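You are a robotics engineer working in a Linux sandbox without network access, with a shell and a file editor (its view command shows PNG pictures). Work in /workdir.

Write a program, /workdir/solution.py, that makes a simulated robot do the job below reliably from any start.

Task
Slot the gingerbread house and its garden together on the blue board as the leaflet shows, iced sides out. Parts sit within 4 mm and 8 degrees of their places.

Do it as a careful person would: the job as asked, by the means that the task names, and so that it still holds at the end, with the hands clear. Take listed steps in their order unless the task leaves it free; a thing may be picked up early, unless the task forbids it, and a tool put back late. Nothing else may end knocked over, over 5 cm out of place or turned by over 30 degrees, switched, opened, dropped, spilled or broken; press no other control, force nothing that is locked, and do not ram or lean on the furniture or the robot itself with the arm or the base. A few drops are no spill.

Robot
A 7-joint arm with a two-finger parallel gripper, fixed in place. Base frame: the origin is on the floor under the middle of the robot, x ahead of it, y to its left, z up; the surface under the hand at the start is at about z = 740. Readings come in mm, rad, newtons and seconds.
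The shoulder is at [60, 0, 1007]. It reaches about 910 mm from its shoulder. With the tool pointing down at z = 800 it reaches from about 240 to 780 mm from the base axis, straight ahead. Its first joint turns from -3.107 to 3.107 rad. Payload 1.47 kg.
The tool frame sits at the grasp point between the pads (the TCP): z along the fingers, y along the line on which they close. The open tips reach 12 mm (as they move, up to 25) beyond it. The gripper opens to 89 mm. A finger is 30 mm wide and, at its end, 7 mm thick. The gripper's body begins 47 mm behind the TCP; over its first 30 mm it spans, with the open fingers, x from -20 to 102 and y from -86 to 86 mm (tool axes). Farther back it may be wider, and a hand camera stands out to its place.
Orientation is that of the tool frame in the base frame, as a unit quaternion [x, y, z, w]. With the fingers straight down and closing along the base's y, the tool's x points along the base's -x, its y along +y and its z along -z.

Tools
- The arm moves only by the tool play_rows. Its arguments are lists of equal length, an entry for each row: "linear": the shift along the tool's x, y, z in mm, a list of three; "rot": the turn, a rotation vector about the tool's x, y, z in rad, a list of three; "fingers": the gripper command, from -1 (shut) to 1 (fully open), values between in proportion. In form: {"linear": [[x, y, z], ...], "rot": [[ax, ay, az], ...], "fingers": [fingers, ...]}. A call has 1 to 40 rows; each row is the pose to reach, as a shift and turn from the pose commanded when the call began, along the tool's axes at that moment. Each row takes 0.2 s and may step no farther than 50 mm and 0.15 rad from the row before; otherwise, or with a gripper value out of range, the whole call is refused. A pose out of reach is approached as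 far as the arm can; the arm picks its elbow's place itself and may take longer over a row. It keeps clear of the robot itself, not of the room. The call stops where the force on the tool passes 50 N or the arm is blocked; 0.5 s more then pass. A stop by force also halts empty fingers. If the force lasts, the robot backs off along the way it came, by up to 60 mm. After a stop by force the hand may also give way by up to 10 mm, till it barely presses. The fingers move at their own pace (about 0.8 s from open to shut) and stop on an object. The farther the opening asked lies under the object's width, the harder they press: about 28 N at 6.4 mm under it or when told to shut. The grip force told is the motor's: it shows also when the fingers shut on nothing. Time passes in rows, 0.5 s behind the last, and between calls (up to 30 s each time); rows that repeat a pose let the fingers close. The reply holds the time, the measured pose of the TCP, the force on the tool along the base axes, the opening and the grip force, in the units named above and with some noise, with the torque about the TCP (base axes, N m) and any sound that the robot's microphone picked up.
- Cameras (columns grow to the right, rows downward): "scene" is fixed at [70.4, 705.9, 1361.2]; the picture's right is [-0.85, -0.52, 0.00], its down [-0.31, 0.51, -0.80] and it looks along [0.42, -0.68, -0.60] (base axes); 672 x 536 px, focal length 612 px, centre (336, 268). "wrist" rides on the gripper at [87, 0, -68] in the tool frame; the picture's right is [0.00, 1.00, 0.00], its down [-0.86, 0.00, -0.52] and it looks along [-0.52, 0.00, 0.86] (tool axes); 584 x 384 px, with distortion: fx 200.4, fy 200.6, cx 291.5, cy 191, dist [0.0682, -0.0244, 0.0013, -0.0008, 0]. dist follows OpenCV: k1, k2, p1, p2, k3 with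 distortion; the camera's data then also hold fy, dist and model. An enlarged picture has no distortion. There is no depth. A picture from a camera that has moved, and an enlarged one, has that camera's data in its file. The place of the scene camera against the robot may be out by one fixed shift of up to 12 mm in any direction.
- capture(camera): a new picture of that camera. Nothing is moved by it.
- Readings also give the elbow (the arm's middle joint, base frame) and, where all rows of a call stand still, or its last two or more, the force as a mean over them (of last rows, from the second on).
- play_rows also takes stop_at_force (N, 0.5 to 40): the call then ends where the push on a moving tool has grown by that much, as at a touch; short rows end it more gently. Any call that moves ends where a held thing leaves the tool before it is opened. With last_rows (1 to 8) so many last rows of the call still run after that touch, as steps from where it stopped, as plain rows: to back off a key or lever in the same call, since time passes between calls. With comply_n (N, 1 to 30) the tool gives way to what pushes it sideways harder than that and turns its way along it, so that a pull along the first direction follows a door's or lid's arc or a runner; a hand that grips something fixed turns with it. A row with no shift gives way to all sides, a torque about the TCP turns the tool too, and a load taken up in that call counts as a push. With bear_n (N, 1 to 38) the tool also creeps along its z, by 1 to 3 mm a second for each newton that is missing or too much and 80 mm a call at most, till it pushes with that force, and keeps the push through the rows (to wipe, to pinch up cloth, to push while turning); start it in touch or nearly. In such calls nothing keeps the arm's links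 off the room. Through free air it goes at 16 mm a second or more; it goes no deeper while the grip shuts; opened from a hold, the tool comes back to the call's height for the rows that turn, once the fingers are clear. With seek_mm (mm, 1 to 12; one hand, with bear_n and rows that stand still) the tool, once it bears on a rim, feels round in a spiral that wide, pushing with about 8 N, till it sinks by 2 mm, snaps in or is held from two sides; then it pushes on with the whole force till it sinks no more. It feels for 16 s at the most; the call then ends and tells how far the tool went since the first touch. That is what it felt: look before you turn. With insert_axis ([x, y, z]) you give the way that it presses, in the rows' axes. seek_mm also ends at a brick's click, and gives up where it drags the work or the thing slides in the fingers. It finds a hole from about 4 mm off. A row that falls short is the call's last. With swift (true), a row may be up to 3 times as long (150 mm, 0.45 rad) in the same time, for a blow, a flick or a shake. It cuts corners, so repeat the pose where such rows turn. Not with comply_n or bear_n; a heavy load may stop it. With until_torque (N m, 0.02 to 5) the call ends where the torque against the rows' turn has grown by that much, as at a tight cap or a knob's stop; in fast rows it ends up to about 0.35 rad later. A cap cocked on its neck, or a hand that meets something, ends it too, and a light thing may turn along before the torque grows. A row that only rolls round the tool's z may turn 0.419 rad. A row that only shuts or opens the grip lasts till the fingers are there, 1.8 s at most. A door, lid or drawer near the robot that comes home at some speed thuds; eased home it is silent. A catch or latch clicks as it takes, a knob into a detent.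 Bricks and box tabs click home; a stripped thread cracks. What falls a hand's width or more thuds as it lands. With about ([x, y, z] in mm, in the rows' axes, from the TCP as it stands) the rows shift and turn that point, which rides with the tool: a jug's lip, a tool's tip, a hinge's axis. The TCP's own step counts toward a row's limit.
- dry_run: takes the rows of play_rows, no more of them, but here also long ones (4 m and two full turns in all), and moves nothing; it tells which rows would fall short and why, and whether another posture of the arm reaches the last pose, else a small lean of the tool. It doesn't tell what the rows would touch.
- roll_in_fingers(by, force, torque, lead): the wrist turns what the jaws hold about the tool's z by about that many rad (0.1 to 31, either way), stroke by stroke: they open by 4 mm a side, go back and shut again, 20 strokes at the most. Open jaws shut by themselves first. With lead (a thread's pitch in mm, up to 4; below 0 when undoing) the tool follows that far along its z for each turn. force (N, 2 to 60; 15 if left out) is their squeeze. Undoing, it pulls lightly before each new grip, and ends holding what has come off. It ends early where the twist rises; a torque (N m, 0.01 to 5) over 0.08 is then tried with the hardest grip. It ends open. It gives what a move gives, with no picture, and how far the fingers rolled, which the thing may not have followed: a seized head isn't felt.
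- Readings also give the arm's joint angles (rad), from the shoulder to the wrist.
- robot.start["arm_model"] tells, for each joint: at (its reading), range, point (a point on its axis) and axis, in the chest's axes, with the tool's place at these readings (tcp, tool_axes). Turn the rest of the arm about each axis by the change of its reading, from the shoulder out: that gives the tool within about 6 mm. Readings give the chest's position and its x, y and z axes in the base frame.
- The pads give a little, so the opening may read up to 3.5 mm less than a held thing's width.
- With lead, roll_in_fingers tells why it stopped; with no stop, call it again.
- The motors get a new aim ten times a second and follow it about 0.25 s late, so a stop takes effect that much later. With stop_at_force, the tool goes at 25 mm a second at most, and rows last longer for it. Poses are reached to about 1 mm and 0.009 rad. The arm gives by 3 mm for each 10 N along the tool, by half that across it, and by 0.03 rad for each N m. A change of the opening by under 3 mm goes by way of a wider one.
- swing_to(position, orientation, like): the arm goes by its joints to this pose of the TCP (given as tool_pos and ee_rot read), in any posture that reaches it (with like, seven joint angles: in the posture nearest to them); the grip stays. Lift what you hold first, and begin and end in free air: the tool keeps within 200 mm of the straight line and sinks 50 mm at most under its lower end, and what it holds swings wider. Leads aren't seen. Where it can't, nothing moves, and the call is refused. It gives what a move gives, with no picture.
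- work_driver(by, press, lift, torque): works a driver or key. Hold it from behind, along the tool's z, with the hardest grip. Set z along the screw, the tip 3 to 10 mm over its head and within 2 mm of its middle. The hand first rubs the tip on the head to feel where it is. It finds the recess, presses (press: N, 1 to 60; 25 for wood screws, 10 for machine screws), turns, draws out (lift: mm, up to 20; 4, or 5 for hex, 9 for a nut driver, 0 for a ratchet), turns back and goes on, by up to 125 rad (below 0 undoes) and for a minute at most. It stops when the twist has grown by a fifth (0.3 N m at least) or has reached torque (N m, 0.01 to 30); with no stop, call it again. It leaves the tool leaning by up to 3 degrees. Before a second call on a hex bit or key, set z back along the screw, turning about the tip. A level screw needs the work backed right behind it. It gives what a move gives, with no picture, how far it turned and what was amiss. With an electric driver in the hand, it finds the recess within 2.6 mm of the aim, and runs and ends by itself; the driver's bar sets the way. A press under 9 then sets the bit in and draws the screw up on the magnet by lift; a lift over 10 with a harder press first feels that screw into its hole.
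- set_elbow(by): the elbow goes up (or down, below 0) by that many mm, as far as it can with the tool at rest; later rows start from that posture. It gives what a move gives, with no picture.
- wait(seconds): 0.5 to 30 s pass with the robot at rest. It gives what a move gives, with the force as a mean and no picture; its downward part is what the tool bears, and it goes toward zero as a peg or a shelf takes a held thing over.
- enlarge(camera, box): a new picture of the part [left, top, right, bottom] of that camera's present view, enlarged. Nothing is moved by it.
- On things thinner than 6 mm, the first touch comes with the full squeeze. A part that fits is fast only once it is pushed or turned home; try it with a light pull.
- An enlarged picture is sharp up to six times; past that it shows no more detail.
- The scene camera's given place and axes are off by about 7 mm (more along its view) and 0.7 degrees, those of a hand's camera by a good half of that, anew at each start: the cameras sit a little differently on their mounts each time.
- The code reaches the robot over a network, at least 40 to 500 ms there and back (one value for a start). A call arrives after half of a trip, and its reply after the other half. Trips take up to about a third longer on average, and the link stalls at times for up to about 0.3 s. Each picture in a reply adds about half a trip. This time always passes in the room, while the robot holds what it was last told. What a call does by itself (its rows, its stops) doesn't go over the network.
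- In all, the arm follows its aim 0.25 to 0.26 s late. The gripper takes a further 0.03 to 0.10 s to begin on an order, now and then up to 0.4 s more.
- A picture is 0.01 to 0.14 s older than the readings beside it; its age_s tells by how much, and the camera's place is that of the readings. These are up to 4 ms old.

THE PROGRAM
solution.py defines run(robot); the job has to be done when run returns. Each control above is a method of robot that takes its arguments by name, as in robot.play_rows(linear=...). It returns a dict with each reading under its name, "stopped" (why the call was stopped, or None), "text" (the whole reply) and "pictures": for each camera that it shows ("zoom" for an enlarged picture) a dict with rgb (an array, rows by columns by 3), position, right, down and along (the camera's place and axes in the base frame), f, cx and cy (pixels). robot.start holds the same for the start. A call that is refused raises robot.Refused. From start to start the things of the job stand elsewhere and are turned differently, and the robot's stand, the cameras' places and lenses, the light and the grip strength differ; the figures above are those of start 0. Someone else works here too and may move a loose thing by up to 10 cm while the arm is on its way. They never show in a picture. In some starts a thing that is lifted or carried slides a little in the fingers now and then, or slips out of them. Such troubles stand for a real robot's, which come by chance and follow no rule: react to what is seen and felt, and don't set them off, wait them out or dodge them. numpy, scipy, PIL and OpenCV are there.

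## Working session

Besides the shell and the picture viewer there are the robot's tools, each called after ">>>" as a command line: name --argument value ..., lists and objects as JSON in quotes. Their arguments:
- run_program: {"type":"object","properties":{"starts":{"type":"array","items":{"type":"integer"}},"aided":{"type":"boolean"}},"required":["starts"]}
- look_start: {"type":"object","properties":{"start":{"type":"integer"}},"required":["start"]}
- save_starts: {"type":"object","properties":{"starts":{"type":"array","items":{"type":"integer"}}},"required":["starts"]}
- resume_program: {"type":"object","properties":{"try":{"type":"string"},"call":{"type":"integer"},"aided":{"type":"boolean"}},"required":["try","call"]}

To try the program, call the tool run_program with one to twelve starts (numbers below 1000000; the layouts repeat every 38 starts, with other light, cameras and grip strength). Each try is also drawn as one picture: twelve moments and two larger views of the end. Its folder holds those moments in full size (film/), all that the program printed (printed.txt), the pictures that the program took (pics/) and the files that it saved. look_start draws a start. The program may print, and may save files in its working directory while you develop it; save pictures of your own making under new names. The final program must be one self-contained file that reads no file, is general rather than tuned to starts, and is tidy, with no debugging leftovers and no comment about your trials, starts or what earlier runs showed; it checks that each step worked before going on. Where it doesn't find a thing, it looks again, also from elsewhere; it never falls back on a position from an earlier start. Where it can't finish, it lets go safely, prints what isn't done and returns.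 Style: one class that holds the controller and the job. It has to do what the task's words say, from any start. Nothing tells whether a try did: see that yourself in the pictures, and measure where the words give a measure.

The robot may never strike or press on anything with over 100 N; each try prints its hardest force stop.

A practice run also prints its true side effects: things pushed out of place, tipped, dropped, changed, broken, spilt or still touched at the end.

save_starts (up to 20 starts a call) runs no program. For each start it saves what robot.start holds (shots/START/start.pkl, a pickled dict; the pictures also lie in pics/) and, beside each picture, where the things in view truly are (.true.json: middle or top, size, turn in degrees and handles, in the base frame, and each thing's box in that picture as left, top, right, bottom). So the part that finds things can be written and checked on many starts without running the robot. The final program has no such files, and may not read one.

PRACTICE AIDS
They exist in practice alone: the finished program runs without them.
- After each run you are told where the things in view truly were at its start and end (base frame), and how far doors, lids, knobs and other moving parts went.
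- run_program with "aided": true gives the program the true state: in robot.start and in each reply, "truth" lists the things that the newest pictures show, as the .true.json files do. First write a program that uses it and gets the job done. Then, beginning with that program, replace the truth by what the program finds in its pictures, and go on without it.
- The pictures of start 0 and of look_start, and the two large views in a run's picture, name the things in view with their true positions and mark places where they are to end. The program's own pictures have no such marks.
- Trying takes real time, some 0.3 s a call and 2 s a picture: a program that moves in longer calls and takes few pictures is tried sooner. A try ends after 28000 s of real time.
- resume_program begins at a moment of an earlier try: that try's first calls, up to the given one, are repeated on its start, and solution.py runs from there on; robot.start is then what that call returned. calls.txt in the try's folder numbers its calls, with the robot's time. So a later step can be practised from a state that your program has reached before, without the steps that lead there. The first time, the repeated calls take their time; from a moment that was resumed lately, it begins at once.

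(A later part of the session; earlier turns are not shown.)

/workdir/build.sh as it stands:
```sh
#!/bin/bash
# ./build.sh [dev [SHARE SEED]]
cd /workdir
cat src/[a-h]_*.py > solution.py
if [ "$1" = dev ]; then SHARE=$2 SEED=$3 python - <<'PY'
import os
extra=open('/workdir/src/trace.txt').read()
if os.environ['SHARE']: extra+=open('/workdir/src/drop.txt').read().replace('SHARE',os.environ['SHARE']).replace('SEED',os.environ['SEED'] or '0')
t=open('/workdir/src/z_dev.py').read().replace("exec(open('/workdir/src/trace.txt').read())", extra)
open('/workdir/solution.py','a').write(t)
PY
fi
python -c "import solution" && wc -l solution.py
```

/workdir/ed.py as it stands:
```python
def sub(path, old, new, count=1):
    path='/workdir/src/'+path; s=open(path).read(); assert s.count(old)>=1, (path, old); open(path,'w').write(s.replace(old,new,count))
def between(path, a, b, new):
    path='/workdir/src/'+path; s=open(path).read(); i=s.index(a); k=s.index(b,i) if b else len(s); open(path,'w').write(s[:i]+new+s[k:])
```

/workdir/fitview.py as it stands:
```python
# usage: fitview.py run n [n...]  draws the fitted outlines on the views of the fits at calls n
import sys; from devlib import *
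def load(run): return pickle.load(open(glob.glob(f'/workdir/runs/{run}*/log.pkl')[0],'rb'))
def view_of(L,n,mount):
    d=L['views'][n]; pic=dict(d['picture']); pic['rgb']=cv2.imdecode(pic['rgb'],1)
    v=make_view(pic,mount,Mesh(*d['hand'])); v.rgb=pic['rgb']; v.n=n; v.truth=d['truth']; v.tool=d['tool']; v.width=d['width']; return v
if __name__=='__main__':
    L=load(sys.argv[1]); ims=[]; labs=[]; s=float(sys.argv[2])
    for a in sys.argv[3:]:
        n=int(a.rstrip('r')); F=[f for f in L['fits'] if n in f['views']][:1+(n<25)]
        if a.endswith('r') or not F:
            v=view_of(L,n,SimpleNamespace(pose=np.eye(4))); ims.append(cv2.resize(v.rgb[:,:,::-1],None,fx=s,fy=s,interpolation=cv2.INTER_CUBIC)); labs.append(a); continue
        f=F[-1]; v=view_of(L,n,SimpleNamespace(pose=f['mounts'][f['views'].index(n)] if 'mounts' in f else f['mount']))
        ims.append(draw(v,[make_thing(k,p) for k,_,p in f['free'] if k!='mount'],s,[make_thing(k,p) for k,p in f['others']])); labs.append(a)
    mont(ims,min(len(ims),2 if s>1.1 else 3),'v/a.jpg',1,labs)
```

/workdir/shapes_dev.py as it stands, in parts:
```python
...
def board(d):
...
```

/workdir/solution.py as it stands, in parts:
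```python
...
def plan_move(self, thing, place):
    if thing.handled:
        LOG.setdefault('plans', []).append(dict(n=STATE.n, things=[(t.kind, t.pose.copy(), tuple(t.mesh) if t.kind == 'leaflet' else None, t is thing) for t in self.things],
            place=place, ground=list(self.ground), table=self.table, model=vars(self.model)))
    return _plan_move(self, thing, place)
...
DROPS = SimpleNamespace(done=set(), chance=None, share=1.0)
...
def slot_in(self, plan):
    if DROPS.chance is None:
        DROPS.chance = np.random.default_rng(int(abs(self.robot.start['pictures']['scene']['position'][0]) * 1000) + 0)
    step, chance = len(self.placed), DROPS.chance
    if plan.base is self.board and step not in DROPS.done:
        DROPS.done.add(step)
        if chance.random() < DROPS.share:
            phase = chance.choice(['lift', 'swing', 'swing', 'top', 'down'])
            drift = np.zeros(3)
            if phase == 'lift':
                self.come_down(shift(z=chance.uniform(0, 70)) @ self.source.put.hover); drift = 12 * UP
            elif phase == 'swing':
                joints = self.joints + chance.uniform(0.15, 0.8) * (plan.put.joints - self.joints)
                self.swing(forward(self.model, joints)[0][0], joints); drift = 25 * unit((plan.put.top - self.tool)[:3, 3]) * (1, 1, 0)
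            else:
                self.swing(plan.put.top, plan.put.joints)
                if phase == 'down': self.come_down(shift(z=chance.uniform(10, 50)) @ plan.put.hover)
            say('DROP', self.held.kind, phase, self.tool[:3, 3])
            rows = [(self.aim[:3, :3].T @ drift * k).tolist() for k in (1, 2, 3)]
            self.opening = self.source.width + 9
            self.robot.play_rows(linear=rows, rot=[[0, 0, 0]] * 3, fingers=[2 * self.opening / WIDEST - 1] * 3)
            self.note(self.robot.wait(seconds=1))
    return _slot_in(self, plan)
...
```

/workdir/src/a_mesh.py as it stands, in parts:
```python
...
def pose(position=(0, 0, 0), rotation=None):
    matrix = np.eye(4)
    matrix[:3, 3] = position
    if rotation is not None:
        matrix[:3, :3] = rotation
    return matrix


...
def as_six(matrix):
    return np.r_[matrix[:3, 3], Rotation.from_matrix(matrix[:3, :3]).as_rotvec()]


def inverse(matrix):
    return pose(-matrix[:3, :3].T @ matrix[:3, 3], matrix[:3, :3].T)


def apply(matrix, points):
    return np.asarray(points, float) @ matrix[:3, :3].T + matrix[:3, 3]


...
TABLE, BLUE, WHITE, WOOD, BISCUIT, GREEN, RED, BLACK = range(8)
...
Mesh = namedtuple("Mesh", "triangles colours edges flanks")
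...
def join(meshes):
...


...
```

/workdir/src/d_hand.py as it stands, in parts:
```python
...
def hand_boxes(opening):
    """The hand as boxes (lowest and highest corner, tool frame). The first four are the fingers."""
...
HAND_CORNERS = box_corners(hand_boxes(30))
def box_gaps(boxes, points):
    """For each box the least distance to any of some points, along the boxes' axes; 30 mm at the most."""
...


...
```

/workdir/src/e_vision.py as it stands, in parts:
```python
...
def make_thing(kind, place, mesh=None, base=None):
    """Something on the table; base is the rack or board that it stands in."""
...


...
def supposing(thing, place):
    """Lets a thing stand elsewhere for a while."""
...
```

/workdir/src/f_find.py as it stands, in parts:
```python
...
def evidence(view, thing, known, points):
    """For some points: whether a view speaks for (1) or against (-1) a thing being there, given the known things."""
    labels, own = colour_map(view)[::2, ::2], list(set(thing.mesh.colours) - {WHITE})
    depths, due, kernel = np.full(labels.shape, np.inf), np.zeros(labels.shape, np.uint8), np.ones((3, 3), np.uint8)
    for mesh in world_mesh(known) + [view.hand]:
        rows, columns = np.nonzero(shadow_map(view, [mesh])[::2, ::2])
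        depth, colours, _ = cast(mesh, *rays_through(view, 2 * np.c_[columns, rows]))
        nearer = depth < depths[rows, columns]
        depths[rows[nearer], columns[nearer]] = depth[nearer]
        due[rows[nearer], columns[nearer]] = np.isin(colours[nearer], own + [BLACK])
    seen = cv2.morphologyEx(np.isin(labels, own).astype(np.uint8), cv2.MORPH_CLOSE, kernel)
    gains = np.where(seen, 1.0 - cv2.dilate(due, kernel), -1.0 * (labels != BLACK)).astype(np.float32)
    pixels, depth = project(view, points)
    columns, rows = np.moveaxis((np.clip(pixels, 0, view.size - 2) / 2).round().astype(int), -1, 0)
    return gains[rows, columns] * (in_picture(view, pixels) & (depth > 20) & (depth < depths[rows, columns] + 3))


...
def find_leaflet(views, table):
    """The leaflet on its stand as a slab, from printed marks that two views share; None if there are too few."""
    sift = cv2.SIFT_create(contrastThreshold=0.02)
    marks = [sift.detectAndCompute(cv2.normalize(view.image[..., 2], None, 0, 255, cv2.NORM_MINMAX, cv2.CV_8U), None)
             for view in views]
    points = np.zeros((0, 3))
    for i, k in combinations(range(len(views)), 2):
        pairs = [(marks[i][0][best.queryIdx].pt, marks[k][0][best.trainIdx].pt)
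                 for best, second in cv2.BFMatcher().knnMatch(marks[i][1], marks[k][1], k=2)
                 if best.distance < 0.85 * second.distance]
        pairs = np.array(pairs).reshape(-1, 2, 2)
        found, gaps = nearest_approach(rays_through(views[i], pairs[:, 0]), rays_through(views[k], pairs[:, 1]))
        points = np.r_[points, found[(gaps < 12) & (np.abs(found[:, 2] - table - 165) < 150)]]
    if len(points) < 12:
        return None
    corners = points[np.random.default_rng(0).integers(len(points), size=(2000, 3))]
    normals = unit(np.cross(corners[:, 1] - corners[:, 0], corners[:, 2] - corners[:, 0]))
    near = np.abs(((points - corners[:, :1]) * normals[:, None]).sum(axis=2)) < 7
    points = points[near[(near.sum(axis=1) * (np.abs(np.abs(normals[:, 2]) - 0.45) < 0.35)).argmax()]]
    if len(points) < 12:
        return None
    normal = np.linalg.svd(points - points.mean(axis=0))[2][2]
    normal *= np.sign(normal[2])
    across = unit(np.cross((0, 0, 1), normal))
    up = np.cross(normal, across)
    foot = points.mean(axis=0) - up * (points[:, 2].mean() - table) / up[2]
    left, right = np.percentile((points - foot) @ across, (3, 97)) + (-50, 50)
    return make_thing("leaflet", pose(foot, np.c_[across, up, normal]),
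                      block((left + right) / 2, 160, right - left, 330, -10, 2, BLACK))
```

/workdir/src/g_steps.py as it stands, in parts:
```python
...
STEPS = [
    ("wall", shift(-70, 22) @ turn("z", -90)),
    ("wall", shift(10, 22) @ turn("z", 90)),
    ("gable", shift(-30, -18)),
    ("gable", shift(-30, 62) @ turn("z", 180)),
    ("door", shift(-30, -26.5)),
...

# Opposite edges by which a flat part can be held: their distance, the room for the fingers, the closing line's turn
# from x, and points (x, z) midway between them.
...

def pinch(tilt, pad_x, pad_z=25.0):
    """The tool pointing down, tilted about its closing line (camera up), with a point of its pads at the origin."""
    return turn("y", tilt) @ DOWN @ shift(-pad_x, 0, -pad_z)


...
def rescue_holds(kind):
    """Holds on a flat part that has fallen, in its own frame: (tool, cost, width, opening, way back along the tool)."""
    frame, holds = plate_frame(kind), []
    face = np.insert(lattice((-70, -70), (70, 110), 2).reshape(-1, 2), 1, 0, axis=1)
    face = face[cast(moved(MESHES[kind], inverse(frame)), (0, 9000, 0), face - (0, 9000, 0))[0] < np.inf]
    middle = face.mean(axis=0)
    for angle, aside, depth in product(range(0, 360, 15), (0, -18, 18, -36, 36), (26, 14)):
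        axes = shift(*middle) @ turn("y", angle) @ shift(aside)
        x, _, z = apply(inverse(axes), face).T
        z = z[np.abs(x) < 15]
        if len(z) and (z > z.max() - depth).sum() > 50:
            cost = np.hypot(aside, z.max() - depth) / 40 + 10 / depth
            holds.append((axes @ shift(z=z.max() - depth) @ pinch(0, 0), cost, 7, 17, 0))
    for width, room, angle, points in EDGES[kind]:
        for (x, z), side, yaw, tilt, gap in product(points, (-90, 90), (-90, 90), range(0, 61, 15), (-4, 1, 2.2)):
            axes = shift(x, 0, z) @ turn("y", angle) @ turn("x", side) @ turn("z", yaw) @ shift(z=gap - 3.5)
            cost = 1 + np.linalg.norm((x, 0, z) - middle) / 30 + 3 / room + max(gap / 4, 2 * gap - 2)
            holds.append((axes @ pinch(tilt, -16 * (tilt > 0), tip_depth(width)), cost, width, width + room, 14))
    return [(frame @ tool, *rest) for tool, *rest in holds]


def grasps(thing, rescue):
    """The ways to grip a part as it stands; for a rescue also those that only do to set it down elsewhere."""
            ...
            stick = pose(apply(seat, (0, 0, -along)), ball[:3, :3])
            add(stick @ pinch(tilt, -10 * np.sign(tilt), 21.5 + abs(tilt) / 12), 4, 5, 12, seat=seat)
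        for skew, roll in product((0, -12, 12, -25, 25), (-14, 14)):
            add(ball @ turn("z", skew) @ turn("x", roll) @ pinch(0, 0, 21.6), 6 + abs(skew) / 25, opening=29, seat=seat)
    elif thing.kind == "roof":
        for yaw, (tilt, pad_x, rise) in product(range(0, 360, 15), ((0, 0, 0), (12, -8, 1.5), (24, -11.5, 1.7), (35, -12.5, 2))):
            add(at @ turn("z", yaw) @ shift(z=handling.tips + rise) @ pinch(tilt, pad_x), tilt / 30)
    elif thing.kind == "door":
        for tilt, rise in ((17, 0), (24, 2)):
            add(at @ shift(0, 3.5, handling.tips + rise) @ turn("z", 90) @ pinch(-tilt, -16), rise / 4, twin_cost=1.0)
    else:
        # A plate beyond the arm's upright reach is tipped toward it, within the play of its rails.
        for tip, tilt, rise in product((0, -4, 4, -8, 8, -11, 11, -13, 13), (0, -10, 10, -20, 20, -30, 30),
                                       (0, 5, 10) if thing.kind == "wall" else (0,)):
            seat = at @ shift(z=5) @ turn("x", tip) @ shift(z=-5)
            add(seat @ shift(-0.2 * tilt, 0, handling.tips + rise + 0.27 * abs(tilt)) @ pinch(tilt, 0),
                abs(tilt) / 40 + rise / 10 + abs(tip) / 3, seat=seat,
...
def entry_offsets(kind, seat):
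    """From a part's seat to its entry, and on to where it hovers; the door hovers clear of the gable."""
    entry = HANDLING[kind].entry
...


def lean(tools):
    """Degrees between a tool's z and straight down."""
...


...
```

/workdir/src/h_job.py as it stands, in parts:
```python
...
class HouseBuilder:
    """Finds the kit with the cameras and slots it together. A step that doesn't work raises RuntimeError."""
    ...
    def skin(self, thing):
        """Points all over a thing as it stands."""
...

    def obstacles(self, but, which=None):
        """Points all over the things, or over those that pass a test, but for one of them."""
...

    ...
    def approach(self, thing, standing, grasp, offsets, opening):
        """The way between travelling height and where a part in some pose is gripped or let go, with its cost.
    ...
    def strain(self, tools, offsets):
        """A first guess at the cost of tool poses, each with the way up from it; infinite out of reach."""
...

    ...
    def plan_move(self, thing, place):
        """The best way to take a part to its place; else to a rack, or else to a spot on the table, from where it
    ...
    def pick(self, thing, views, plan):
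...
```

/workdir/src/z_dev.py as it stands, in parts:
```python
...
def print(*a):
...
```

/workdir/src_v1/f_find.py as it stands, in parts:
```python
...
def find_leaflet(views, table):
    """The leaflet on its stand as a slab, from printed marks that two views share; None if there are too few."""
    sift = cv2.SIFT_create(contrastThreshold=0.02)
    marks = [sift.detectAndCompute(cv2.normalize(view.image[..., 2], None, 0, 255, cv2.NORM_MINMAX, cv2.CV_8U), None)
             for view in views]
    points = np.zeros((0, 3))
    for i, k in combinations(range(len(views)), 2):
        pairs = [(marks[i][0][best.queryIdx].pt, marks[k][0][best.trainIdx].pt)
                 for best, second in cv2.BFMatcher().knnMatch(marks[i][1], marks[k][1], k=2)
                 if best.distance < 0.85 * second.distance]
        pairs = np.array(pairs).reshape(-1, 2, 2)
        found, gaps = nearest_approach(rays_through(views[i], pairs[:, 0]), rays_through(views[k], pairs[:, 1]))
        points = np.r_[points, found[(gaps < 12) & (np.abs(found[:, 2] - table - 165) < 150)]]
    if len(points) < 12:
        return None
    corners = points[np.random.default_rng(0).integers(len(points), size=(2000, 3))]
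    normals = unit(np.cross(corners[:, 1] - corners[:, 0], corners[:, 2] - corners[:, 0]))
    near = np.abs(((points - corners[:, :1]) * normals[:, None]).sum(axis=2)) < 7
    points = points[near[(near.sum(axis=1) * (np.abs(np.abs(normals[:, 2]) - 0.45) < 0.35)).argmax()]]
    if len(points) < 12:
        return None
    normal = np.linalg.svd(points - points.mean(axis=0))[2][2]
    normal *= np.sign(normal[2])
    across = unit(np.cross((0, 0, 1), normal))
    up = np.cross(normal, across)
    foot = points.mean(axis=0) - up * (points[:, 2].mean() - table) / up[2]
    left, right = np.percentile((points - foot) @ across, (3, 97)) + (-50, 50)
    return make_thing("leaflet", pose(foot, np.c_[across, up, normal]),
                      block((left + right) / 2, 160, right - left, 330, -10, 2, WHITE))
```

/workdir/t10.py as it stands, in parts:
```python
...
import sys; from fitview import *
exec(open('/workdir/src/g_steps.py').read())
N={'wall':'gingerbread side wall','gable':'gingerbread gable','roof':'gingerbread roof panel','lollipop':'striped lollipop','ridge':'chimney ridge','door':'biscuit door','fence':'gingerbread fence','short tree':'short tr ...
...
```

>>> run_program --starts '[0,2,7,8]' --aided true

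```text
start 0: the program ran to its end; ended at 815 s after 362 calls; force stops 0; side effects: none; picture: runs/025_start0/film.png
truly, at the start (base frame, mm): house board middle [583.0, 97.0, 754.0], turned -90.0 degrees; gingerbread side wall middle [475.0, 346.0, 784.0], turned -93.0 degrees; gingerbread gable middle [591.0, 339.0, 800.0], turned -93.0 degrees; gingerbread roof panel middle [318.0, 260.0, 753.0], turned -144.0 degrees; striped lollipop middle [362.0, 86.0, 748.0], turned 49.0 degrees; gingerbread side wall middle [531.0, 343.0, 784.0], turned -93.0 degrees; gingerbread gable middle [652.0, 335.0, 800.0], turned -93.0 degrees; gingerbread roof panel middle [517.0, -364.0, 753.0], turned 126.0 degrees; striped lollipop middle [406.0, -36.0, 748.0], turned -145.0 degrees; chimney ridge middle [485.0, -180.0, 784.0], turned -83.0 degrees; biscuit door middle [422.0, -134.0, 775.0], turned -83.0 degrees; gingerbread fence middle [432.0, -217.0, 770.0], turned -83.0 degrees; short tree half middle [540.0, -133.0, 780.0], turned -83.0 degrees; tall tree half middle [549.0, -213.0, 792.0], turned -83.0 degrees; biscuit rack middle [518.0, -176.0, 753.0], turned -83.0 degrees
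truly, at the end (base frame, mm): house board middle [583.0, 97.0, 754.0], turned -90.0 degrees; gingerbread side wall middle [606.0, 167.0, 786.0], turned 179.0 degrees; gingerbread gable middle [565.0, 128.0, 802.0], turned -91.0 degrees; gingerbread roof panel middle [318.0, 260.0, 753.0], turned -144.0 degrees; striped lollipop middle [362.0, 86.0, 748.0], turned 49.0 degrees; gingerbread side wall middle [604.0, 87.0, 786.0], turned -1.0 degrees; gingerbread gable middle [644.0, 126.0, 802.0], turned 89.0 degrees; gingerbread roof panel middle [517.0, -364.0, 753.0], turned 126.0 degrees; striped lollipop middle [406.0, -36.0, 748.0], turned -145.0 degrees; chimney ridge middle [484.0, -180.0, 784.0], turned -83.0 degrees; biscuit door middle [518.0, 128.0, 755.0], turned -90.0 degrees; gingerbread fence middle [431.0, -217.0, 770.0], turned -83.0 degrees; short tree half middle [539.0, -133.0, 780.0], turned -83.0 degrees; tall tree half middle [549.0, -213.0, 792.0], turned -83.0 degrees; biscuit rack middle [562.0, 341.0, 751.0], turned -94.0 degrees; leaflet middle [854.0, 12.0, 873.0], turned -92.0 degrees
[38] Part 1: the wall slipped out of the fingers
[131] Part 2: the wall slipped out of the fingers
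[176] Part 3: the gable slipped out of the fingers
[272] Part 4: the gable slipped out of the fingers
[295] Part 5: the door slipped out of the fingers
[326] Part 5: no door can be reached
[332] Part 5: no door can be reached
[338] Part 5: no door can be reached
[344] Part 5: no door can be reached
[350] Part 5: no door can be reached
[356] Part 5: no door can be reached
[362] Part 5: no door can be reached
[362] Not in place: door, ridge, roof, roof, short tree, tall tree, lollipop, lollipop, fence

start 2: the program ran to its end; ended at 1024 s after 557 calls; force stops 0; side effects: none; picture: runs/025_start2/film.png
truly, at the start (base frame, mm): house board middle [476.0, -26.0, 754.0], turned -15.0 degrees; gingerbread side wall middle [474.0, 291.0, 784.0], turned -118.0 degrees; gingerbread gable middle [577.0, 236.0, 800.0], turned -118.0 degrees; gingerbread roof panel middle [592.0, 456.0, 753.0], turned -110.0 degrees; striped lollipop middle [694.0, 80.0, 748.0], turned -65.0 degrees; gingerbread side wall middle [524.0, 264.0, 784.0], turned -118.0 degrees; gingerbread gable middle [631.0, 207.0, 800.0], turned -118.0 degrees; gingerbread roof panel middle [518.0, -495.0, 753.0], turned -125.0 degrees; striped lollipop middle [373.0, -222.0, 748.0], turned -72.0 degrees; chimney ridge middle [540.0, -268.0, 784.0], turned -92.0 degrees; biscuit door middle [484.0, -213.0, 775.0], turned -92.0 degrees; gingerbread fence middle [482.0, -296.0, 770.0], turned -92.0 degrees; short tree half middle [601.0, -230.0, 780.0], turned -92.0 degrees; tall tree half middle [598.0, -310.0, 792.0], turned -92.0 degrees; biscuit rack middle [553.0, 248.0, 751.0], turned -118.0 degrees
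truly, at the end (base frame, mm): house board middle [476.0, -26.0, 754.0], turned -15.0 degrees; gingerbread side wall middle [415.0, 13.0, 786.0], turned -105.0 degrees; gingerbread gable middle [444.0, -35.0, 802.0], turned -15.0 degrees; gingerbread roof panel middle [592.0, 456.0, 753.0], turned -110.0 degrees; striped lollipop middle [694.0, 80.0, 748.0], turned -65.0 degrees; gingerbread side wall middle [492.0, -8.0, 786.0], turned 75.0 degrees; gingerbread gable middle [464.0, 41.0, 802.0], turned 165.0 degrees; gingerbread roof panel middle [518.0, -495.0, 753.0], turned -125.0 degrees; striped lollipop middle [373.0, -222.0, 748.0], turned -72.0 degrees; chimney ridge middle [540.0, -268.0, 784.0], turned -92.0 degrees; biscuit door middle [465.0, -182.0, 754.0], turned 10.0 degrees; gingerbread fence middle [482.0, -296.0, 770.0], turned -92.0 degrees; short tree half middle [601.0, -230.0, 780.0], turned -92.0 degrees; tall tree half middle [598.0, -310.0, 792.0], turned -92.0 degrees; biscuit rack middle [573.0, -269.0, 753.0], turned -92.0 degrees; leaflet middle [850.0, -8.0, 873.0], turned -91.0 degrees
[38] Part 1: the wall slipped out of the fingers
[60] Part 2: the wall slipped out of the fingers
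[153] Part 3: the gable slipped out of the fingers
[246] Part 4: the gable slipped out of the fingers
[291] Part 5: the door slipped out of the fingers
[347] Part 5: the door doesn't show in the fingers as it should
[379] Part 5: the door doesn't show in the fingers as it should
[411] Part 5: the door doesn't show in the fingers as it should
[443] Part 5: the door doesn't show in the fingers as it should
[478] Part 5: the door doesn't show in the fingers as it should
[510] Part 5: the door doesn't show in the fingers as it should
[542] Part 5: the door doesn't show in the fingers as it should
[555] Not in place: door, ridge, roof, roof, short tree, tall tree, lollipop, lollipop, fence

start 7: the program ran to its end; ended at 600 s after 337 calls; force stops 0; side effects: none; picture: runs/025_start7/film.png
truly, at the start (base frame, mm): house board middle [513.0, -26.0, 754.0], turned -4.0 degrees; gingerbread side wall middle [472.0, 209.0, 784.0], turned -103.0 degrees; gingerbread gable middle [587.0, 184.0, 800.0], turned -103.0 degrees; gingerbread roof panel middle [461.0, 450.0, 753.0], turned 6.0 degrees; striped lollipop middle [388.0, -246.0, 748.0], turned -171.0 degrees; gingerbread side wall middle [528.0, 197.0, 784.0], turned -103.0 degrees; gingerbread gable middle [646.0, 170.0, 800.0], turned -103.0 degrees; gingerbread roof panel middle [520.0, -440.0, 753.0], turned 83.0 degrees; striped lollipop middle [686.0, -244.0, 748.0], turned -96.0 degrees; chimney ridge middle [508.0, -248.0, 784.0], turned -87.0 degrees; biscuit door middle [448.0, -198.0, 775.0], turned -87.0 degrees; gingerbread fence middle [452.0, -281.0, 770.0], turned -87.0 degrees; short tree half middle [566.0, -205.0, 780.0], turned -87.0 degrees; tall tree half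 middle [570.0, -285.0, 792.0], turned -87.0 degrees; biscuit rack middle [560.0, 189.0, 751.0], turned -103.0 degrees
truly, at the end (base frame, mm): house board middle [513.0, -26.0, 754.0], turned -4.0 degrees; gingerbread side wall middle [445.0, 0.0, 786.0], turned -94.0 degrees; gingerbread gable middle [482.0, -43.0, 802.0], turned -4.0 degrees; gingerbread roof panel middle [461.0, 450.0, 753.0], turned 6.0 degrees; striped lollipop middle [388.0, -246.0, 748.0], turned -171.0 degrees; gingerbread side wall middle [524.0, -6.0, 786.0], turned 86.0 degrees; gingerbread gable middle [488.0, 38.0, 802.0], turned 176.0 degrees; gingerbread roof panel middle [520.0, -440.0, 753.0], turned 83.0 degrees; striped lollipop middle [686.0, -244.0, 748.0], turned -96.0 degrees; chimney ridge middle [508.0, -248.0, 784.0], turned -87.0 degrees; biscuit door middle [448.0, -198.0, 775.0], turned -87.0 degrees; gingerbread fence middle [452.0, -281.0, 770.0], turned -87.0 degrees; short tree half middle [566.0, -205.0, 780.0], turned -87.0 degrees; tall tree half middle [570.0, -285.0, 792.0], turned -87.0 degrees; biscuit rack middle [541.0, -246.0, 753.0], turned -87.0 degrees
[38] Part 1: the wall slipped out of the fingers
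[160] Part 2: the wall slipped out of the fingers
[183] Part 3: the gable slipped out of the fingers
[304] Part 4: the gable slipped out of the fingers
[316] Part 5: no door can be reached
[319] Part 5: no door can be reached
[322] Part 5: no door can be reached
[325] Part 5: no door can be reached
[328] Part 5: no door can be reached
[331] Part 5: no door can be reached
[334] Part 5: no door can be reached
[337] Part 5: no door can be reached
[337] Not in place: door, ridge, roof, roof, short tree, tall tree, lollipop, lollipop, fence

start 8: the program ran to its end; ended at 1631 s after 829 calls; force stops 0; side effects: gh door broken; picture: runs/025_start8/film.png
truly, at the start (base frame, mm): house board middle [460.0, 22.0, 754.0], turned -14.0 degrees; gingerbread side wall middle [546.0, 249.0, 784.0], turned -89.0 degrees; gingerbread gable middle [663.0, 251.0, 800.0], turned -89.0 degrees; gingerbread roof panel middle [621.0, 446.0, 753.0], turned -114.0 degrees; striped lollipop middle [701.0, 121.0, 748.0], turned -111.0 degrees; gingerbread side wall middle [603.0, 250.0, 784.0], turned -89.0 degrees; gingerbread gable middle [724.0, 252.0, 800.0], turned -89.0 degrees; gingerbread roof panel middle [602.0, -442.0, 753.0], turned 110.0 degrees; striped lollipop middle [643.0, -187.0, 752.0], turned 123.0 degrees; chimney ridge middle [636.0, -270.0, 784.0], turned -87.0 degrees; biscuit door middle [576.0, -220.0, 775.0], turned -87.0 degrees; gingerbread fence middle [581.0, -303.0, 770.0], turned -87.0 degrees; short tree half middle [694.0, -227.0, 780.0], turned -87.0 degrees; tall tree half middle [698.0, -307.0, 792.0], turned -87.0 degrees; biscuit rack middle [669.0, -268.0, 753.0], turned -87.0 degrees
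truly, at the end (base frame, mm): house board middle [460.0, 22.0, 754.0], turned -14.0 degrees; gingerbread side wall middle [397.0, 60.0, 786.0], turned -104.0 degrees; gingerbread gable middle [427.0, 12.0, 802.0], turned -14.0 degrees; gingerbread roof panel middle [621.0, 446.0, 753.0], turned -114.0 degrees; striped lollipop middle [701.0, 121.0, 748.0], turned -111.0 degrees; gingerbread side wall middle [475.0, 41.0, 786.0], turned 76.0 degrees; gingerbread gable middle [447.0, 90.0, 802.0], turned 166.0 degrees; gingerbread roof panel middle [602.0, -442.0, 753.0], turned 110.0 degrees; striped lollipop middle [643.0, -187.0, 752.0], turned 123.0 degrees; chimney ridge middle [636.0, -270.0, 784.0], turned -87.0 degrees; biscuit door middle [5612.0, 2839.0, -59980.0], turned -93.0 degrees; gingerbread fence middle [581.0, -303.0, 770.0], turned -87.0 degrees; short tree half middle [694.0, -227.0, 780.0], turned -87.0 degrees; tall tree half middle [698.0, -307.0, 792.0], turned -87.0 degrees; biscuit rack middle [669.0, -268.0, 753.0], turned -87.0 degrees
[38] Part 1: the wall slipped out of the fingers
[83] Part 2: the wall slipped out of the fingers
[152] Part 3: the gable slipped out of the fingers
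[248] Part 4: the gable slipped out of the fingers
[317] Part 5: the door slipped out of the fingers
[362] Part 5: the door doesn't show in the fingers as it should
[448] Part 5: the door can't be found
[520] Part 5: the door can't be found
[592] Part 5: the door can't be found
[664] Part 5: the door can't be found
[743] Part 5: the door can't be found
[822] Part 5: the door can't be found
[822] Not in place: door, ridge, roof, roof, short tree, tall tree, lollipop, lollipop, fence
```

```bash
cd /workdir; cat > brief.sh <<'E'
#!/bin/bash
# brief.sh RUN [from to]: short story of a run
grep -E "DROP|PRINT|  plan |fit_plate|STOPPED|REFUSED|icing|misfit False|Traceback" runs/$1/trace.txt | awk -v a=${2:-0} -v b=${3:-9999} '{n=substr($0,2)+0; if(n>=a&&n<=b)print}' | sed -E 's/ +/ /g; s/\[ /[/g; s/ [0-9]+s\]/]/; s/stopped in row [0-9]+: //; s/; the commanded pose is now the measured one//; s/the force on the tool changed by as much as was asked/touch/; s/play_rows //' | cut -c1-150
E
chmod +x brief.sh; ./brief.sh 025_start0 0 326; echo; ./brief.sh 025_start7 305 319; echo; ./brief.sh 025_start8 310 380
```

```text
[27] icing wall 0.120 3990 expected True
[27] plan 0.0 to board w 7 open 21 back 0.0 at [-0. -0. 65.] lean 1 0
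[36] DROP wall swing [555.9 254.6 985.4]
[38] PRINT Part 1: the wall slipped out of the fingers
[63] fit_plate [558. 200. 768.84] sup 0.91 merit 435 truth-fit [-0.7 -0.9 -0.4]
[69] icing wall 0.095 5351 expected True
[69] plan 13.9 to wall rack w 71 open 73 back -14.0 at [0. -17. 56.] lean 36 45
[93] icing wall 0.122 3936 expected True
[93] plan 0.0 to board w 7 open 21 back 0.0 at [-0. 0. 65.] lean 0 0
[117] icing wall 0.163 2286 expected True
[120] icing wall 0.119 3963 expected True
[120] plan 3.0 to board w 7 open 21 back 0.0 at [0. 0. 75.] lean 0 0
[129] DROP wall lift [531.8 344.3 924.9]
[131] PRINT Part 2: the wall slipped out of the fingers
[138] icing wall 0.114 4014 expected True
[138] plan 3.1 to board w 7 open 21 back 0.0 at [-0. 0. 75.] lean 0 0
[162] icing wall 0.153 3287 expected True
[165] icing gable 0.102 5261 expected True
[165] plan 0.0 to board w 7 open 21 back 0.0 at [-0. 0. 85.] lean 0 0
[174] DROP gable swing [590.6 221.8 1010.9]
[176] PRINT Part 3: the gable slipped out of the fingers
[201] fit_plate [534. 266. 774.84] sup 0.76 merit 286 truth-fit [-0.5 -0.2 -0.3]
[207] icing gable 0.000 7296 expected False
[207] plan 14.4 to wall rack w 71 open 73 back -14.0 at [0. 22. 29.] lean 32 45
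[233] icing gable 0.000 5271 expected False
[233] plan 0.0 to board w 7 open 21 back 0.0 at [0. -0. 85.] lean 0 0
[257] icing gable 0.122 3800 expected True
[260] icing gable 0.103 5257 expected True
[260] plan 0.0 to board w 7 open 21 back 0.0 at [-0. -0. 85.] lean 0 0
[270] DROP gable down [646.5 127.9 935.1]
[272] PRINT Part 4: the gable slipped out of the fingers
[281] icing gable 0.113 3128 expected True
[284] icing door 0.189 620 expected True
[284] plan 4.9 to board w 30 open 38 back 0.0 at [-0. -21. 37.] lean 25 24
[293] DROP door top [529.8 128.2 958.1]
[295] PRINT Part 5: the door slipped out of the fingers
[320] fit_plate [516. 128. 762.84] sup 0.99 merit 126 truth-fit [-0.9 -0.7 -0.5]
[326] icing door 0.000 1010 expected True
[326] plan None
[326] PRINT Part 5: no door can be reached

[313] icing gable 0.110 3041 expected True
[316] icing door 0.169 620 expected True
[316] plan None
[316] PRINT Part 5: no door can be reached
[319] icing door 0.161 629 expected True
[319] plan None
[319] PRINT Part 5: no door can be reached

[315] DROP door lift [554.6 -222.3 873.3]
[317] PRINT Part 5: the door slipped out of the fingers
[343] fit_plate [582. -226. 775.1] sup 0.90 merit 136 truth-fit [0.1 -0.3 -0.6]
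[349] icing door 0.128 899 expected False
[349] plan 6.3 to wall rack w 7 open 17 back 0.0 at [-18. -0. 54.] lean 24 30
[358] REFUSED swing_to it found no way there; nothing moved {'position': [730.7332114998204, 234.470405299593, 975.1928788599056], 'like': [0.05973045
[362] PRINT Part 5: the door doesn't show in the fingers as it should
[362] REFUSED swing_to it found no way there; nothing moved {'position': [704.7666872587994, 2.816164837953804, 1032.9762289801383], 'like': [-0.03904
```

```bash
cd /workdir; awk '{n=substr($0,2)+0; if(n>=322&&n<=360)print}' runs/025_start2/trace.txt | sed -E 's/ +/ /g' | cut -c1-170; awk '{n=substr($0,2)+0; if(n>=348&&n<=376)print}' runs/025_start8/trace.txt | sed -E 's/ +/ /g' | cut -c1-170
```

```text
[328 550s] fit_plate [ 468. -190. 762.75] sup 0.87 merit 178 truth-fit [ 1.4 -0.1 -0.2]
[328 550s] found True [ 464.45 -168.77 743.04] normal [ 0.14 -0.55 -0.82] truth-fit [ 1.4 -0.1 -0.2]
[328 550s] do_step 4
[328 550s] inspect door
[328 550s] examine door
[334 562s] fit door moved [ 0.12 0.7 -0.21] [ 0.34 0.09 -2.81] sup 0.89/0.95 truth-fit [1.5 0.1 0.3]
[334 562s] icing door 0.000 919 expected True
[334 562s] plan_move door
[334 562s] plan 5.8 to wall rack w 30 open 40 back -14.0 at [ 0. 19. 44.] lean 25 30
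[334 562s] pick door
[339 571s] fit door moved [ 0.19 0.01 -0.08] [ 0.16 0.06 -0.94] sup 0.84/0.88 truth-fit [1.3 0. 0.4]
[340 576s] follow {'stop_at_force': 5} True err [-0.07 0.64 0.09] F [0.7, 0.7, -0.8] w 40.0 0.2
[341 577s] follow {} True err [-0.07 0.54 0.09] F [-0.5, -0.6, -0.3] w 30.1 9.3
[342 580s] slot_in 
[344 584s] line_up wall rack
[347 585s] slide 0.0 truth-fit [-0.4 0.3 -3.4]
[347 585s] fit wall rack moved [ 0.28 -0.14 0.28] [ 0.01 -0.01 -0.03] sup 0.99/1.00 at [552. 248. 751.]
[347 585s] fit door moved [-0. 0. 0.] [-0. 0. -0.] sup 0.00/0.00 truth-fit [-0.4 0.3 -3.4]
[347 585s] fit mount moved [ 0.08 -0.11 0.04] [0.01 0.01 0. ] sup 0.00/0.00 
[347 585s] !! line_up RuntimeError("the door doesn't show in the fingers as it should")
[347 585s] !! slot_in RuntimeError("the door doesn't show in the fingers as it should")
[347 585s] !! do_step RuntimeError("the door doesn't show in the fingers as it should")
[347 585s] PRINT Part 5: the door doesn't show in the fingers as it should
[347 585s] put_back 
[347 585s] lay_down 
[351 597s] play_rows STOPPED: stopped in row 17: the force on the tool changed by as much as was asked; the commanded pose now lies on the row's line, as far along as the
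[351 597s] follow {'stop_at_force': 3} False err [ 0.47 -0.44 1.92] F [0.9, 0.2, 0.0] w 30.1 9.6
[351 597s] let_go 
[353 601s] track_down door
[353 601s] examine door
[360 617s] fit door moved [-0.67 2.49 -3.28] [ 2.69 -0.71 0.21] sup 0.94/0.96 truth-fit [ 0.9 -0.2 0.2]
[360 617s] do_step 4
[360 617s] inspect door
[360 617s] examine door
[349 722s] fit door moved [0.49 0.18 0.29] [-0.56 0.22 2.8 ] sup 0.77/0.91 truth-fit [ 0.3 -0.6 -1.2]
[349 722s] icing door 0.128 899 expected False
[349 722s] plan_move door
[349 722s] plan 6.3 to wall rack w 7 open 17 back 0.0 at [-18. -0. 54.] lean 24 30
[349 722s] pick door
[351 730s] follow {} True err [-0.12 0.78 -0.11] F [-0.1, 0.1, 0.1] w 16.4 0.0
[354 734s] fit door moved [ 0.14 0.38 -0.07] [-0.51 0.76 -1.08] sup 0.79/0.87 truth-fit [-0.2 -0.3 -0.7]
[355 739s] follow {'stop_at_force': 5} True err [ 0.59 -0.86 0.32] F [0.5, -0.4, 0.1] w 16.4 0.0
[356 741s] TEXT heard: crash
[356 741s] follow {} True err [ 0.19 -1.16 0.02] F [0.1, -0.1, -0.1] w 8.1 12.8
[357 744s] slot_in 
[358 748s] REFUSED swing_to it found no way there; nothing moved {'position': [730.7332114998204, 234.470405299593, 975.1928788599056], 'like': [0.059730455804968295, 0.8
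[359 755s] line_up wall rack
[362 756s] slide 0.3 truth-fit [ 4880.2 2585.7 -60926.2]
[362 756s] fit wall rack moved [ 0.25 1.17 -0.2 ] [ 0.03 -0. 0.1 ] sup 0.92/0.88 at [638. 250. 752.]
[362 756s] fit door moved [-3.48 0.43 -0.11] [0.35 3.03 0.22] sup 0.06/0.10 truth-fit [ 4880.5 2587.9 -60926.1]
[362 756s] fit mount moved [-0.19 -0.35 0.36] [ 0.02 -0. 0. ] sup 0.00/0.00 
[362 756s] !! line_up RuntimeError("the door doesn't show in the fingers as it should")
[362 756s] !! slot_in RuntimeError("the door doesn't show in the fingers as it should")
[362 756s] !! do_step RuntimeError("the door doesn't show in the fingers as it should")
[362 756s] PRINT Part 5: the door doesn't show in the fingers as it should
[362 756s] put_back 
[362 756s] lay_down 
[362 756s] REFUSED swing_to it found no way there; nothing moved {'position': [704.7666872587994, 2.816164837953804, 1032.9762289801383], 'like': [-0.039046612109297885, 
[366 775s] follow {'stop_at_force': 3} True err [ 0.37 -0.42 0.52] F [0.0, 0.1, 0.0] w 8.1 13.4
[366 775s] let_go 
[367 776s] follow {} True err [ 0.37 -0.22 0.62] F [-0.9, -0.8, -0.8] w 17.4 0.1
[368 780s] track_down door
[368 780s] examine door
[375 797s] fit door moved [ 0.41 0.53 -3.24] [-4.94 4.79 -2.63] sup 0.29/0.19 truth-fit [ 5023.1 3073.2 -60755.8]
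```

```bash
cd /workdir; python fitview.py 025_start2 1 331 339 346 347 && cp v/a.jpg v/a1.jpg; python - <<'E'
from fitview import *
L=load('025_start0'); print([n for n in L['views'] if 300<n<327])
E
python fitview.py 025_start0 1 323 326 ; python - <<'E'
import cv2,numpy as np
a,b=cv2.imread('/workdir/v/a1.jpg'),cv2.imread('/workdir/v/a.jpg')
print(a.shape,b.shape); a[-b.shape[0]:,-b.shape[1]:]=b; cv2.imwrite('/workdir/v/a.jpg',a)
E
```

```text
[302, 305, 308, 311, 314, 317, 320, 323, 326]
(1072, 2016, 3) (385, 1168, 3)
```

View /workdir/v/a.jpg

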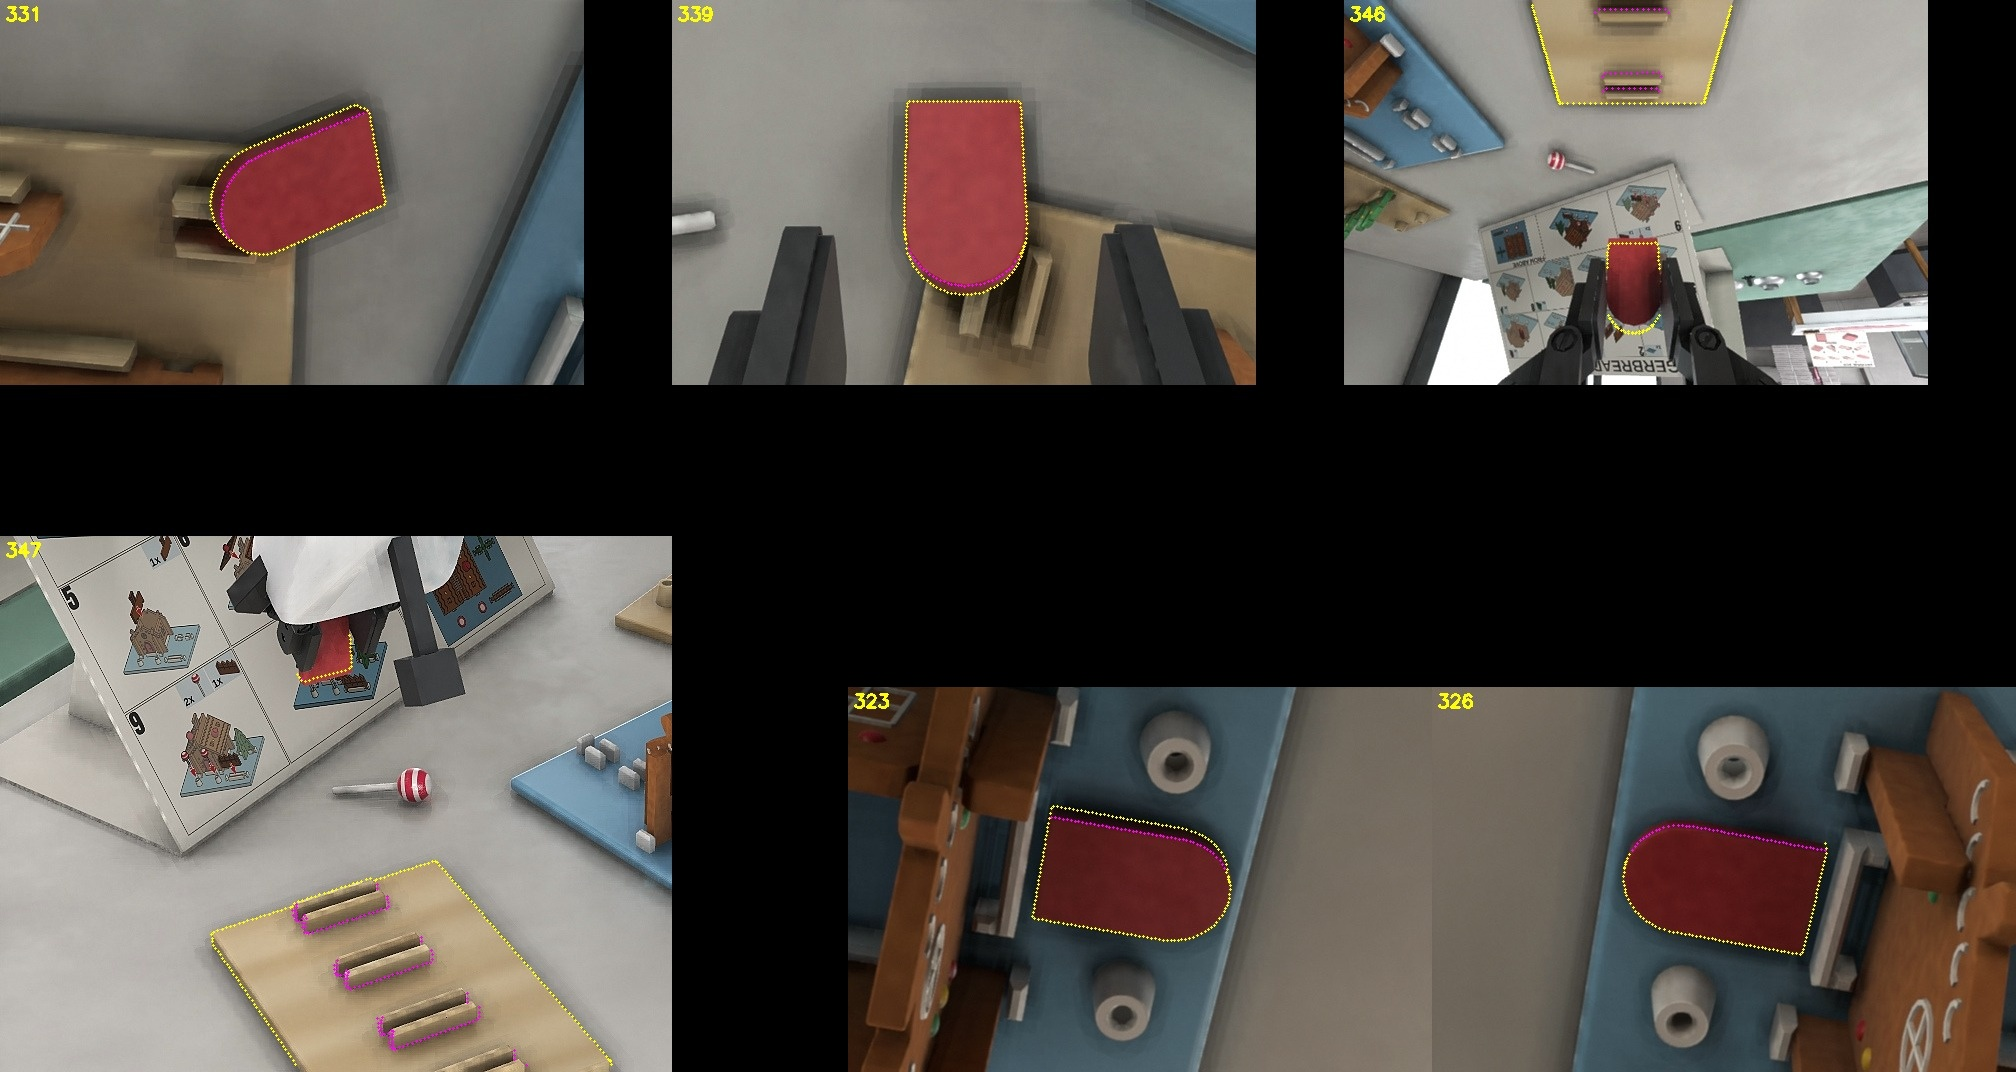

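```bash
cd /workdir; python - <<'E'
from ed import *
sub('f_find.py','-10, 2, BLACK))','-10, 2, WHITE))')
sub('f_find.py','own + [BLACK])','own + [WHITE, BLACK])')
sub('trace.txt','    if thing.handled:\n','    if True:\n')
E
cat > t17.py <<'E'
# replay a logged plan: t17.py RUN N
import glob, pickle, time, sys
exec(''.join(open(f).read() for f in sorted(glob.glob('/workdir/src/[a-h]_*.py'))))
np.set_printoptions(precision=1, suppress=True, linewidth=200)
def describe(p):
    return p and f"{p.cost:.1f} to {p.base.kind if p.base else p.goal[:2, 3].round()} w {p.grasp.width} open {p.grasp.opening:.0f} at {inverse(p.grasp.grip)[:3, 3].round()} lean {lean(p.pick.hover):.0f} {lean(p.put.hover):.0f}"
def load(run): return pickle.load(open(glob.glob(f'/workdir/runs/{run}*/log.pkl')[0],'rb'))
def builder(P):
    B=HouseBuilder(SimpleNamespace(start=pickle.load(open('shots/0/start.pkl','rb'))))
    B.model=SimpleNamespace(**P['model']); B.ground=P['ground']; B.table=P['table']
    B.things=[make_thing(k,p,Mesh(*m) if m else None) for k,p,m,_ in P['things']]
    B.board=[t for t in B.things if t.kind=='board'][0]
    return B,[t for t,x in zip(B.things,P['things']) if x[3]][0]
if __name__=='__main__':
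    L=load(sys.argv[1])
    for n in sys.argv[2:]:
        P=[p for p in L['plans'] if p['n']==int(n)][0]; B,th=builder(P); t0=time.time()
        print(n,th.kind,describe(B.plan_move(th,P['place'])),'%.0fs'%(time.time()-t0))
E
python - <<'E'
from t17 import *
L=load('025_start7'); P=L['plans'][-1]; B,_=builder(P)
f=[f for f in L['fits'] if f['n']==316][-1]
B.things=[make_thing(k,p) for k,p in f['others']]+[make_thing(k,p) for k,_,p in f['free']]+[t for t in B.things if t.kind=='leaflet']
B.board=[t for t in B.things if t.kind=='board'][0]; th=[t for t in B.things if t.kind=='door'][0]
goal=B.board.pose@STEPS[4][1]
print([as_six(inverse(B.board.pose@STEPS[2][1])@t.pose)*(1,1,1,57,57,57) for t in B.things if t.kind=='gable'])
for g in grasps(th,False):
    c=goal@inverse(g.grip)
    with supposing(th,goal): 
        pts=B.obstacles(None); gaps=box_gaps(hand_boxes(38),apply(inverse(c),pts))
    print(B.strain(np.array([g.tool,c]),np.array([g.lift,[0,0,26]])),B.approach(th,th.pose,g,[g.lift],38).cost,B.approach(th,goal,g,entry_offsets('door',goal),38).cost,gaps)
E
```

```text
[array([-0.2, -0.8, -0.1,  0.2, -0.1, -0.1]), array([  0.6,  79.9,  -0.3,   0. ,   0. , 178.9])]
[0.3 0.2] 0.3134189643785004 inf [ 1.7  1.3  3.4  3.   1.3  1.1  3.4  2.9  8.4  7.9 18.7 18.7  9.5 27.5 29.5 30.  24.9 30. ]
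[0.3 0.2] 0.32016507786173753 inf [ 1.3  1.7  3.   3.4  1.1  1.3  2.9  3.4  7.9  8.4 18.7 18.7  9.5 27.5 30.  30.  25.8 30. ]
[0.5 0.5] 0.5366132907244009 inf [ 2.7  1.9  3.4  3.   4.7  5.5  7.5  7.6 10.8 10.3 23.6 23.1 15.6 30.  30.  30.  11.5 30. ]
[0.5 0.5] 0.5296045131167895 inf [ 1.9  2.7  3.   3.4  5.5  4.7  7.6  7.5 10.3 10.8 23.1 23.6 15.6 30.  30.  30.  19.  30. ]
```

```bash
cd /workdir; cat > t18.py <<'E'
from t17 import *
L=load('025_start7'); P=L['plans'][-1]; B,_=builder(P)
f=[f for f in L['fits'] if f['n']==316][-1]
B.things=[make_thing(k,p) for k,p in f['others']]+[make_thing(k,p) for k,_,p in f['free']]+[t for t in B.things if t.kind=='leaflet']
B.board=[t for t in B.things if t.kind=='board'][0]; th=[t for t in B.things if t.kind=='door'][0]
goal=B.board.pose@STEPS[4][1]
cl=B.clearance
def spy(tools,*a):
    print('   ',np.array([cl([t],*a) for t in tools])); return cl(tools,*a)
B.clearance=spy
for g in grasps(th,False)[::2]:
    print(B.approach(th,goal,g,entry_offsets('door',goal),38).cost)
    c=goal@inverse(g.grip); print(apply(c,HAND_CORNERS)[:,:2].min(axis=0), c[:3,3], [ (t.kind,box_gaps(hand_boxes(38),apply(inverse(c),B.skin(t))).min().round(1)) for t in B.things if box_gaps(hand_boxes(38),apply(inverse(c),B.skin(t))).min()<12])
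E
python t18.py
```

```text
    [ 1.1  1.4  1.2  3.   6.6  9.4 11.8 11.8]
inf
[ 411.6 -206. ] [480.1 -69.7 790.7] [('board', np.float64(3.6)), ('wall', np.float64(1.3)), ('wall', np.float64(1.1)), ('gable', np.float64(1.3))]
    [ 4.7  4.9  2.6  4.6  5.4  8.  11.8 11.8]
inf
[ 410.9 -236.6] [479.9 -71.8 789.8] [('board', np.float64(3.9)), ('wall', np.float64(3.4)), ('wall', np.float64(3.0)), ('gable', np.float64(1.9)), ('ridge', np.float64(11.5)), ('door', np.float64(1.8))]
```

```bash
cd /workdir; python - <<'E'
from ed import *
G='g_steps.py'
sub(G,'((17, 0), (24, 2)):','((17, 0), (24, 2), (31, 4), (38, 7)):')
between(G,'# Opposite edges','\n\ndef pinch(','''# Opposite edges by which a flat part can be held: their distance, the room that the fingers may be given, the
# closing line's turn from x, and points (x, z) midway between them.
OUTSIDE, IN_SLOT = (11, 4), (2,)
EDGES = {
    "wall": [(68, OUTSIDE, 90, [(0, 34), (-20, 34), (20, 34), (-54, 34), (54, 34)]), (71, IN_SLOT, 0, [(0, 44), (0, 54)]),
             (13.5, IN_SLOT, 0, list(product((-51.25, 51.25), (44, 54))))],
    "gable": [(71, IN_SLOT, 0, [(0, 15), (0, 23), (0, 27)]),
              (15.5, IN_SLOT, 0, list(product((-52.25, 52.25), (15, 23, 27))))],
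    "door": [(30, OUTSIDE, 0, [(0, 7), (0, 16), (0, 24), (0, 31)]), (50, OUTSIDE, 90, [(0, 25)])],
    "ridge": [(24, (12,), 0, [(0, 48), (0, 54)]), (68, OUTSIDE, 90, [(0, 34)]), (36, OUTSIDE, 90, [(-32, 18), (32, 18)])],
    "roof": [(76, OUTSIDE, 0, [(0, 0), (0, -25), (0, 25), (0, -50), (0, 50)])],
    "short tree": [(52, (12,), 0, [(0, 30)]), (60, OUTSIDE, 0, [(0, 7)]), (60, OUTSIDE, 90, [(-10, 30), (10, 30)])],
    "tall tree": [(52, (12,), 0, [(0, 30)]), (60, OUTSIDE, 0, [(0, 7)]), (40, (14, 6), 0, [(0, 52)])],
    "fence": [(72, OUTSIDE, 0, [(0, 10), (0, 20), (0, 26)]), (40, OUTSIDE, 90, [(-27, 20), (-9, 20), (9, 20), (27, 20)])],
}
''')
sub(G,'''        if len(z) and (z > z.max() - depth).sum() > 50:''','''        if len(z) and (z > z.max() - depth).sum() > 50 and kind != "door":       # its faces wouldn't stand the squeeze''')
sub(G,'''    for width, room, angle, points in EDGES[kind]:
        for (x, z), side, yaw, tilt, gap in product(points, (-90, 90), (-90, 90), range(0, 61, 15), (-4, 1, 2.2)):''','''    for width, rooms, angle, points in EDGES[kind]:
        for (x, z), room, side, yaw, tilt, gap in product(points, rooms, (-90, 90), (-90, 90), range(0, 61, 15), (-4, 1, 2.2)):''')
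sub('drop.txt','< DROPS.share:','< DROPS.share * (0.3 if step < 4 else 1):')
E
python t17.py 025_start0 326; python t17.py 025_start8 349; python t18.py | grep -v "^\[" ; ./build.sh dev 1.0 1
```

```text
326 door 11.0 to [438. 169.] w 30 open 34 at [-0. 28. 15.] lean 31 30 15s
349 door 9.5 to [ 452. -226.] w 30 open 41 at [  0. -27.  22.] lean 31 45 9s
    [ 1.1  1.4  1.2  3.   6.6  9.4 11.8 11.8]
inf
    [ 4.7  4.9  2.6  4.6  5.4  8.  11.8 11.8]
inf
    [ 2.4  2.7  4.5  7.7  3.5  9.4 11.9 11.9]
inf
    [2.  2.  2.  2.  2.6 2.7 3.6 4.9]
inf
1931 solution.py
```

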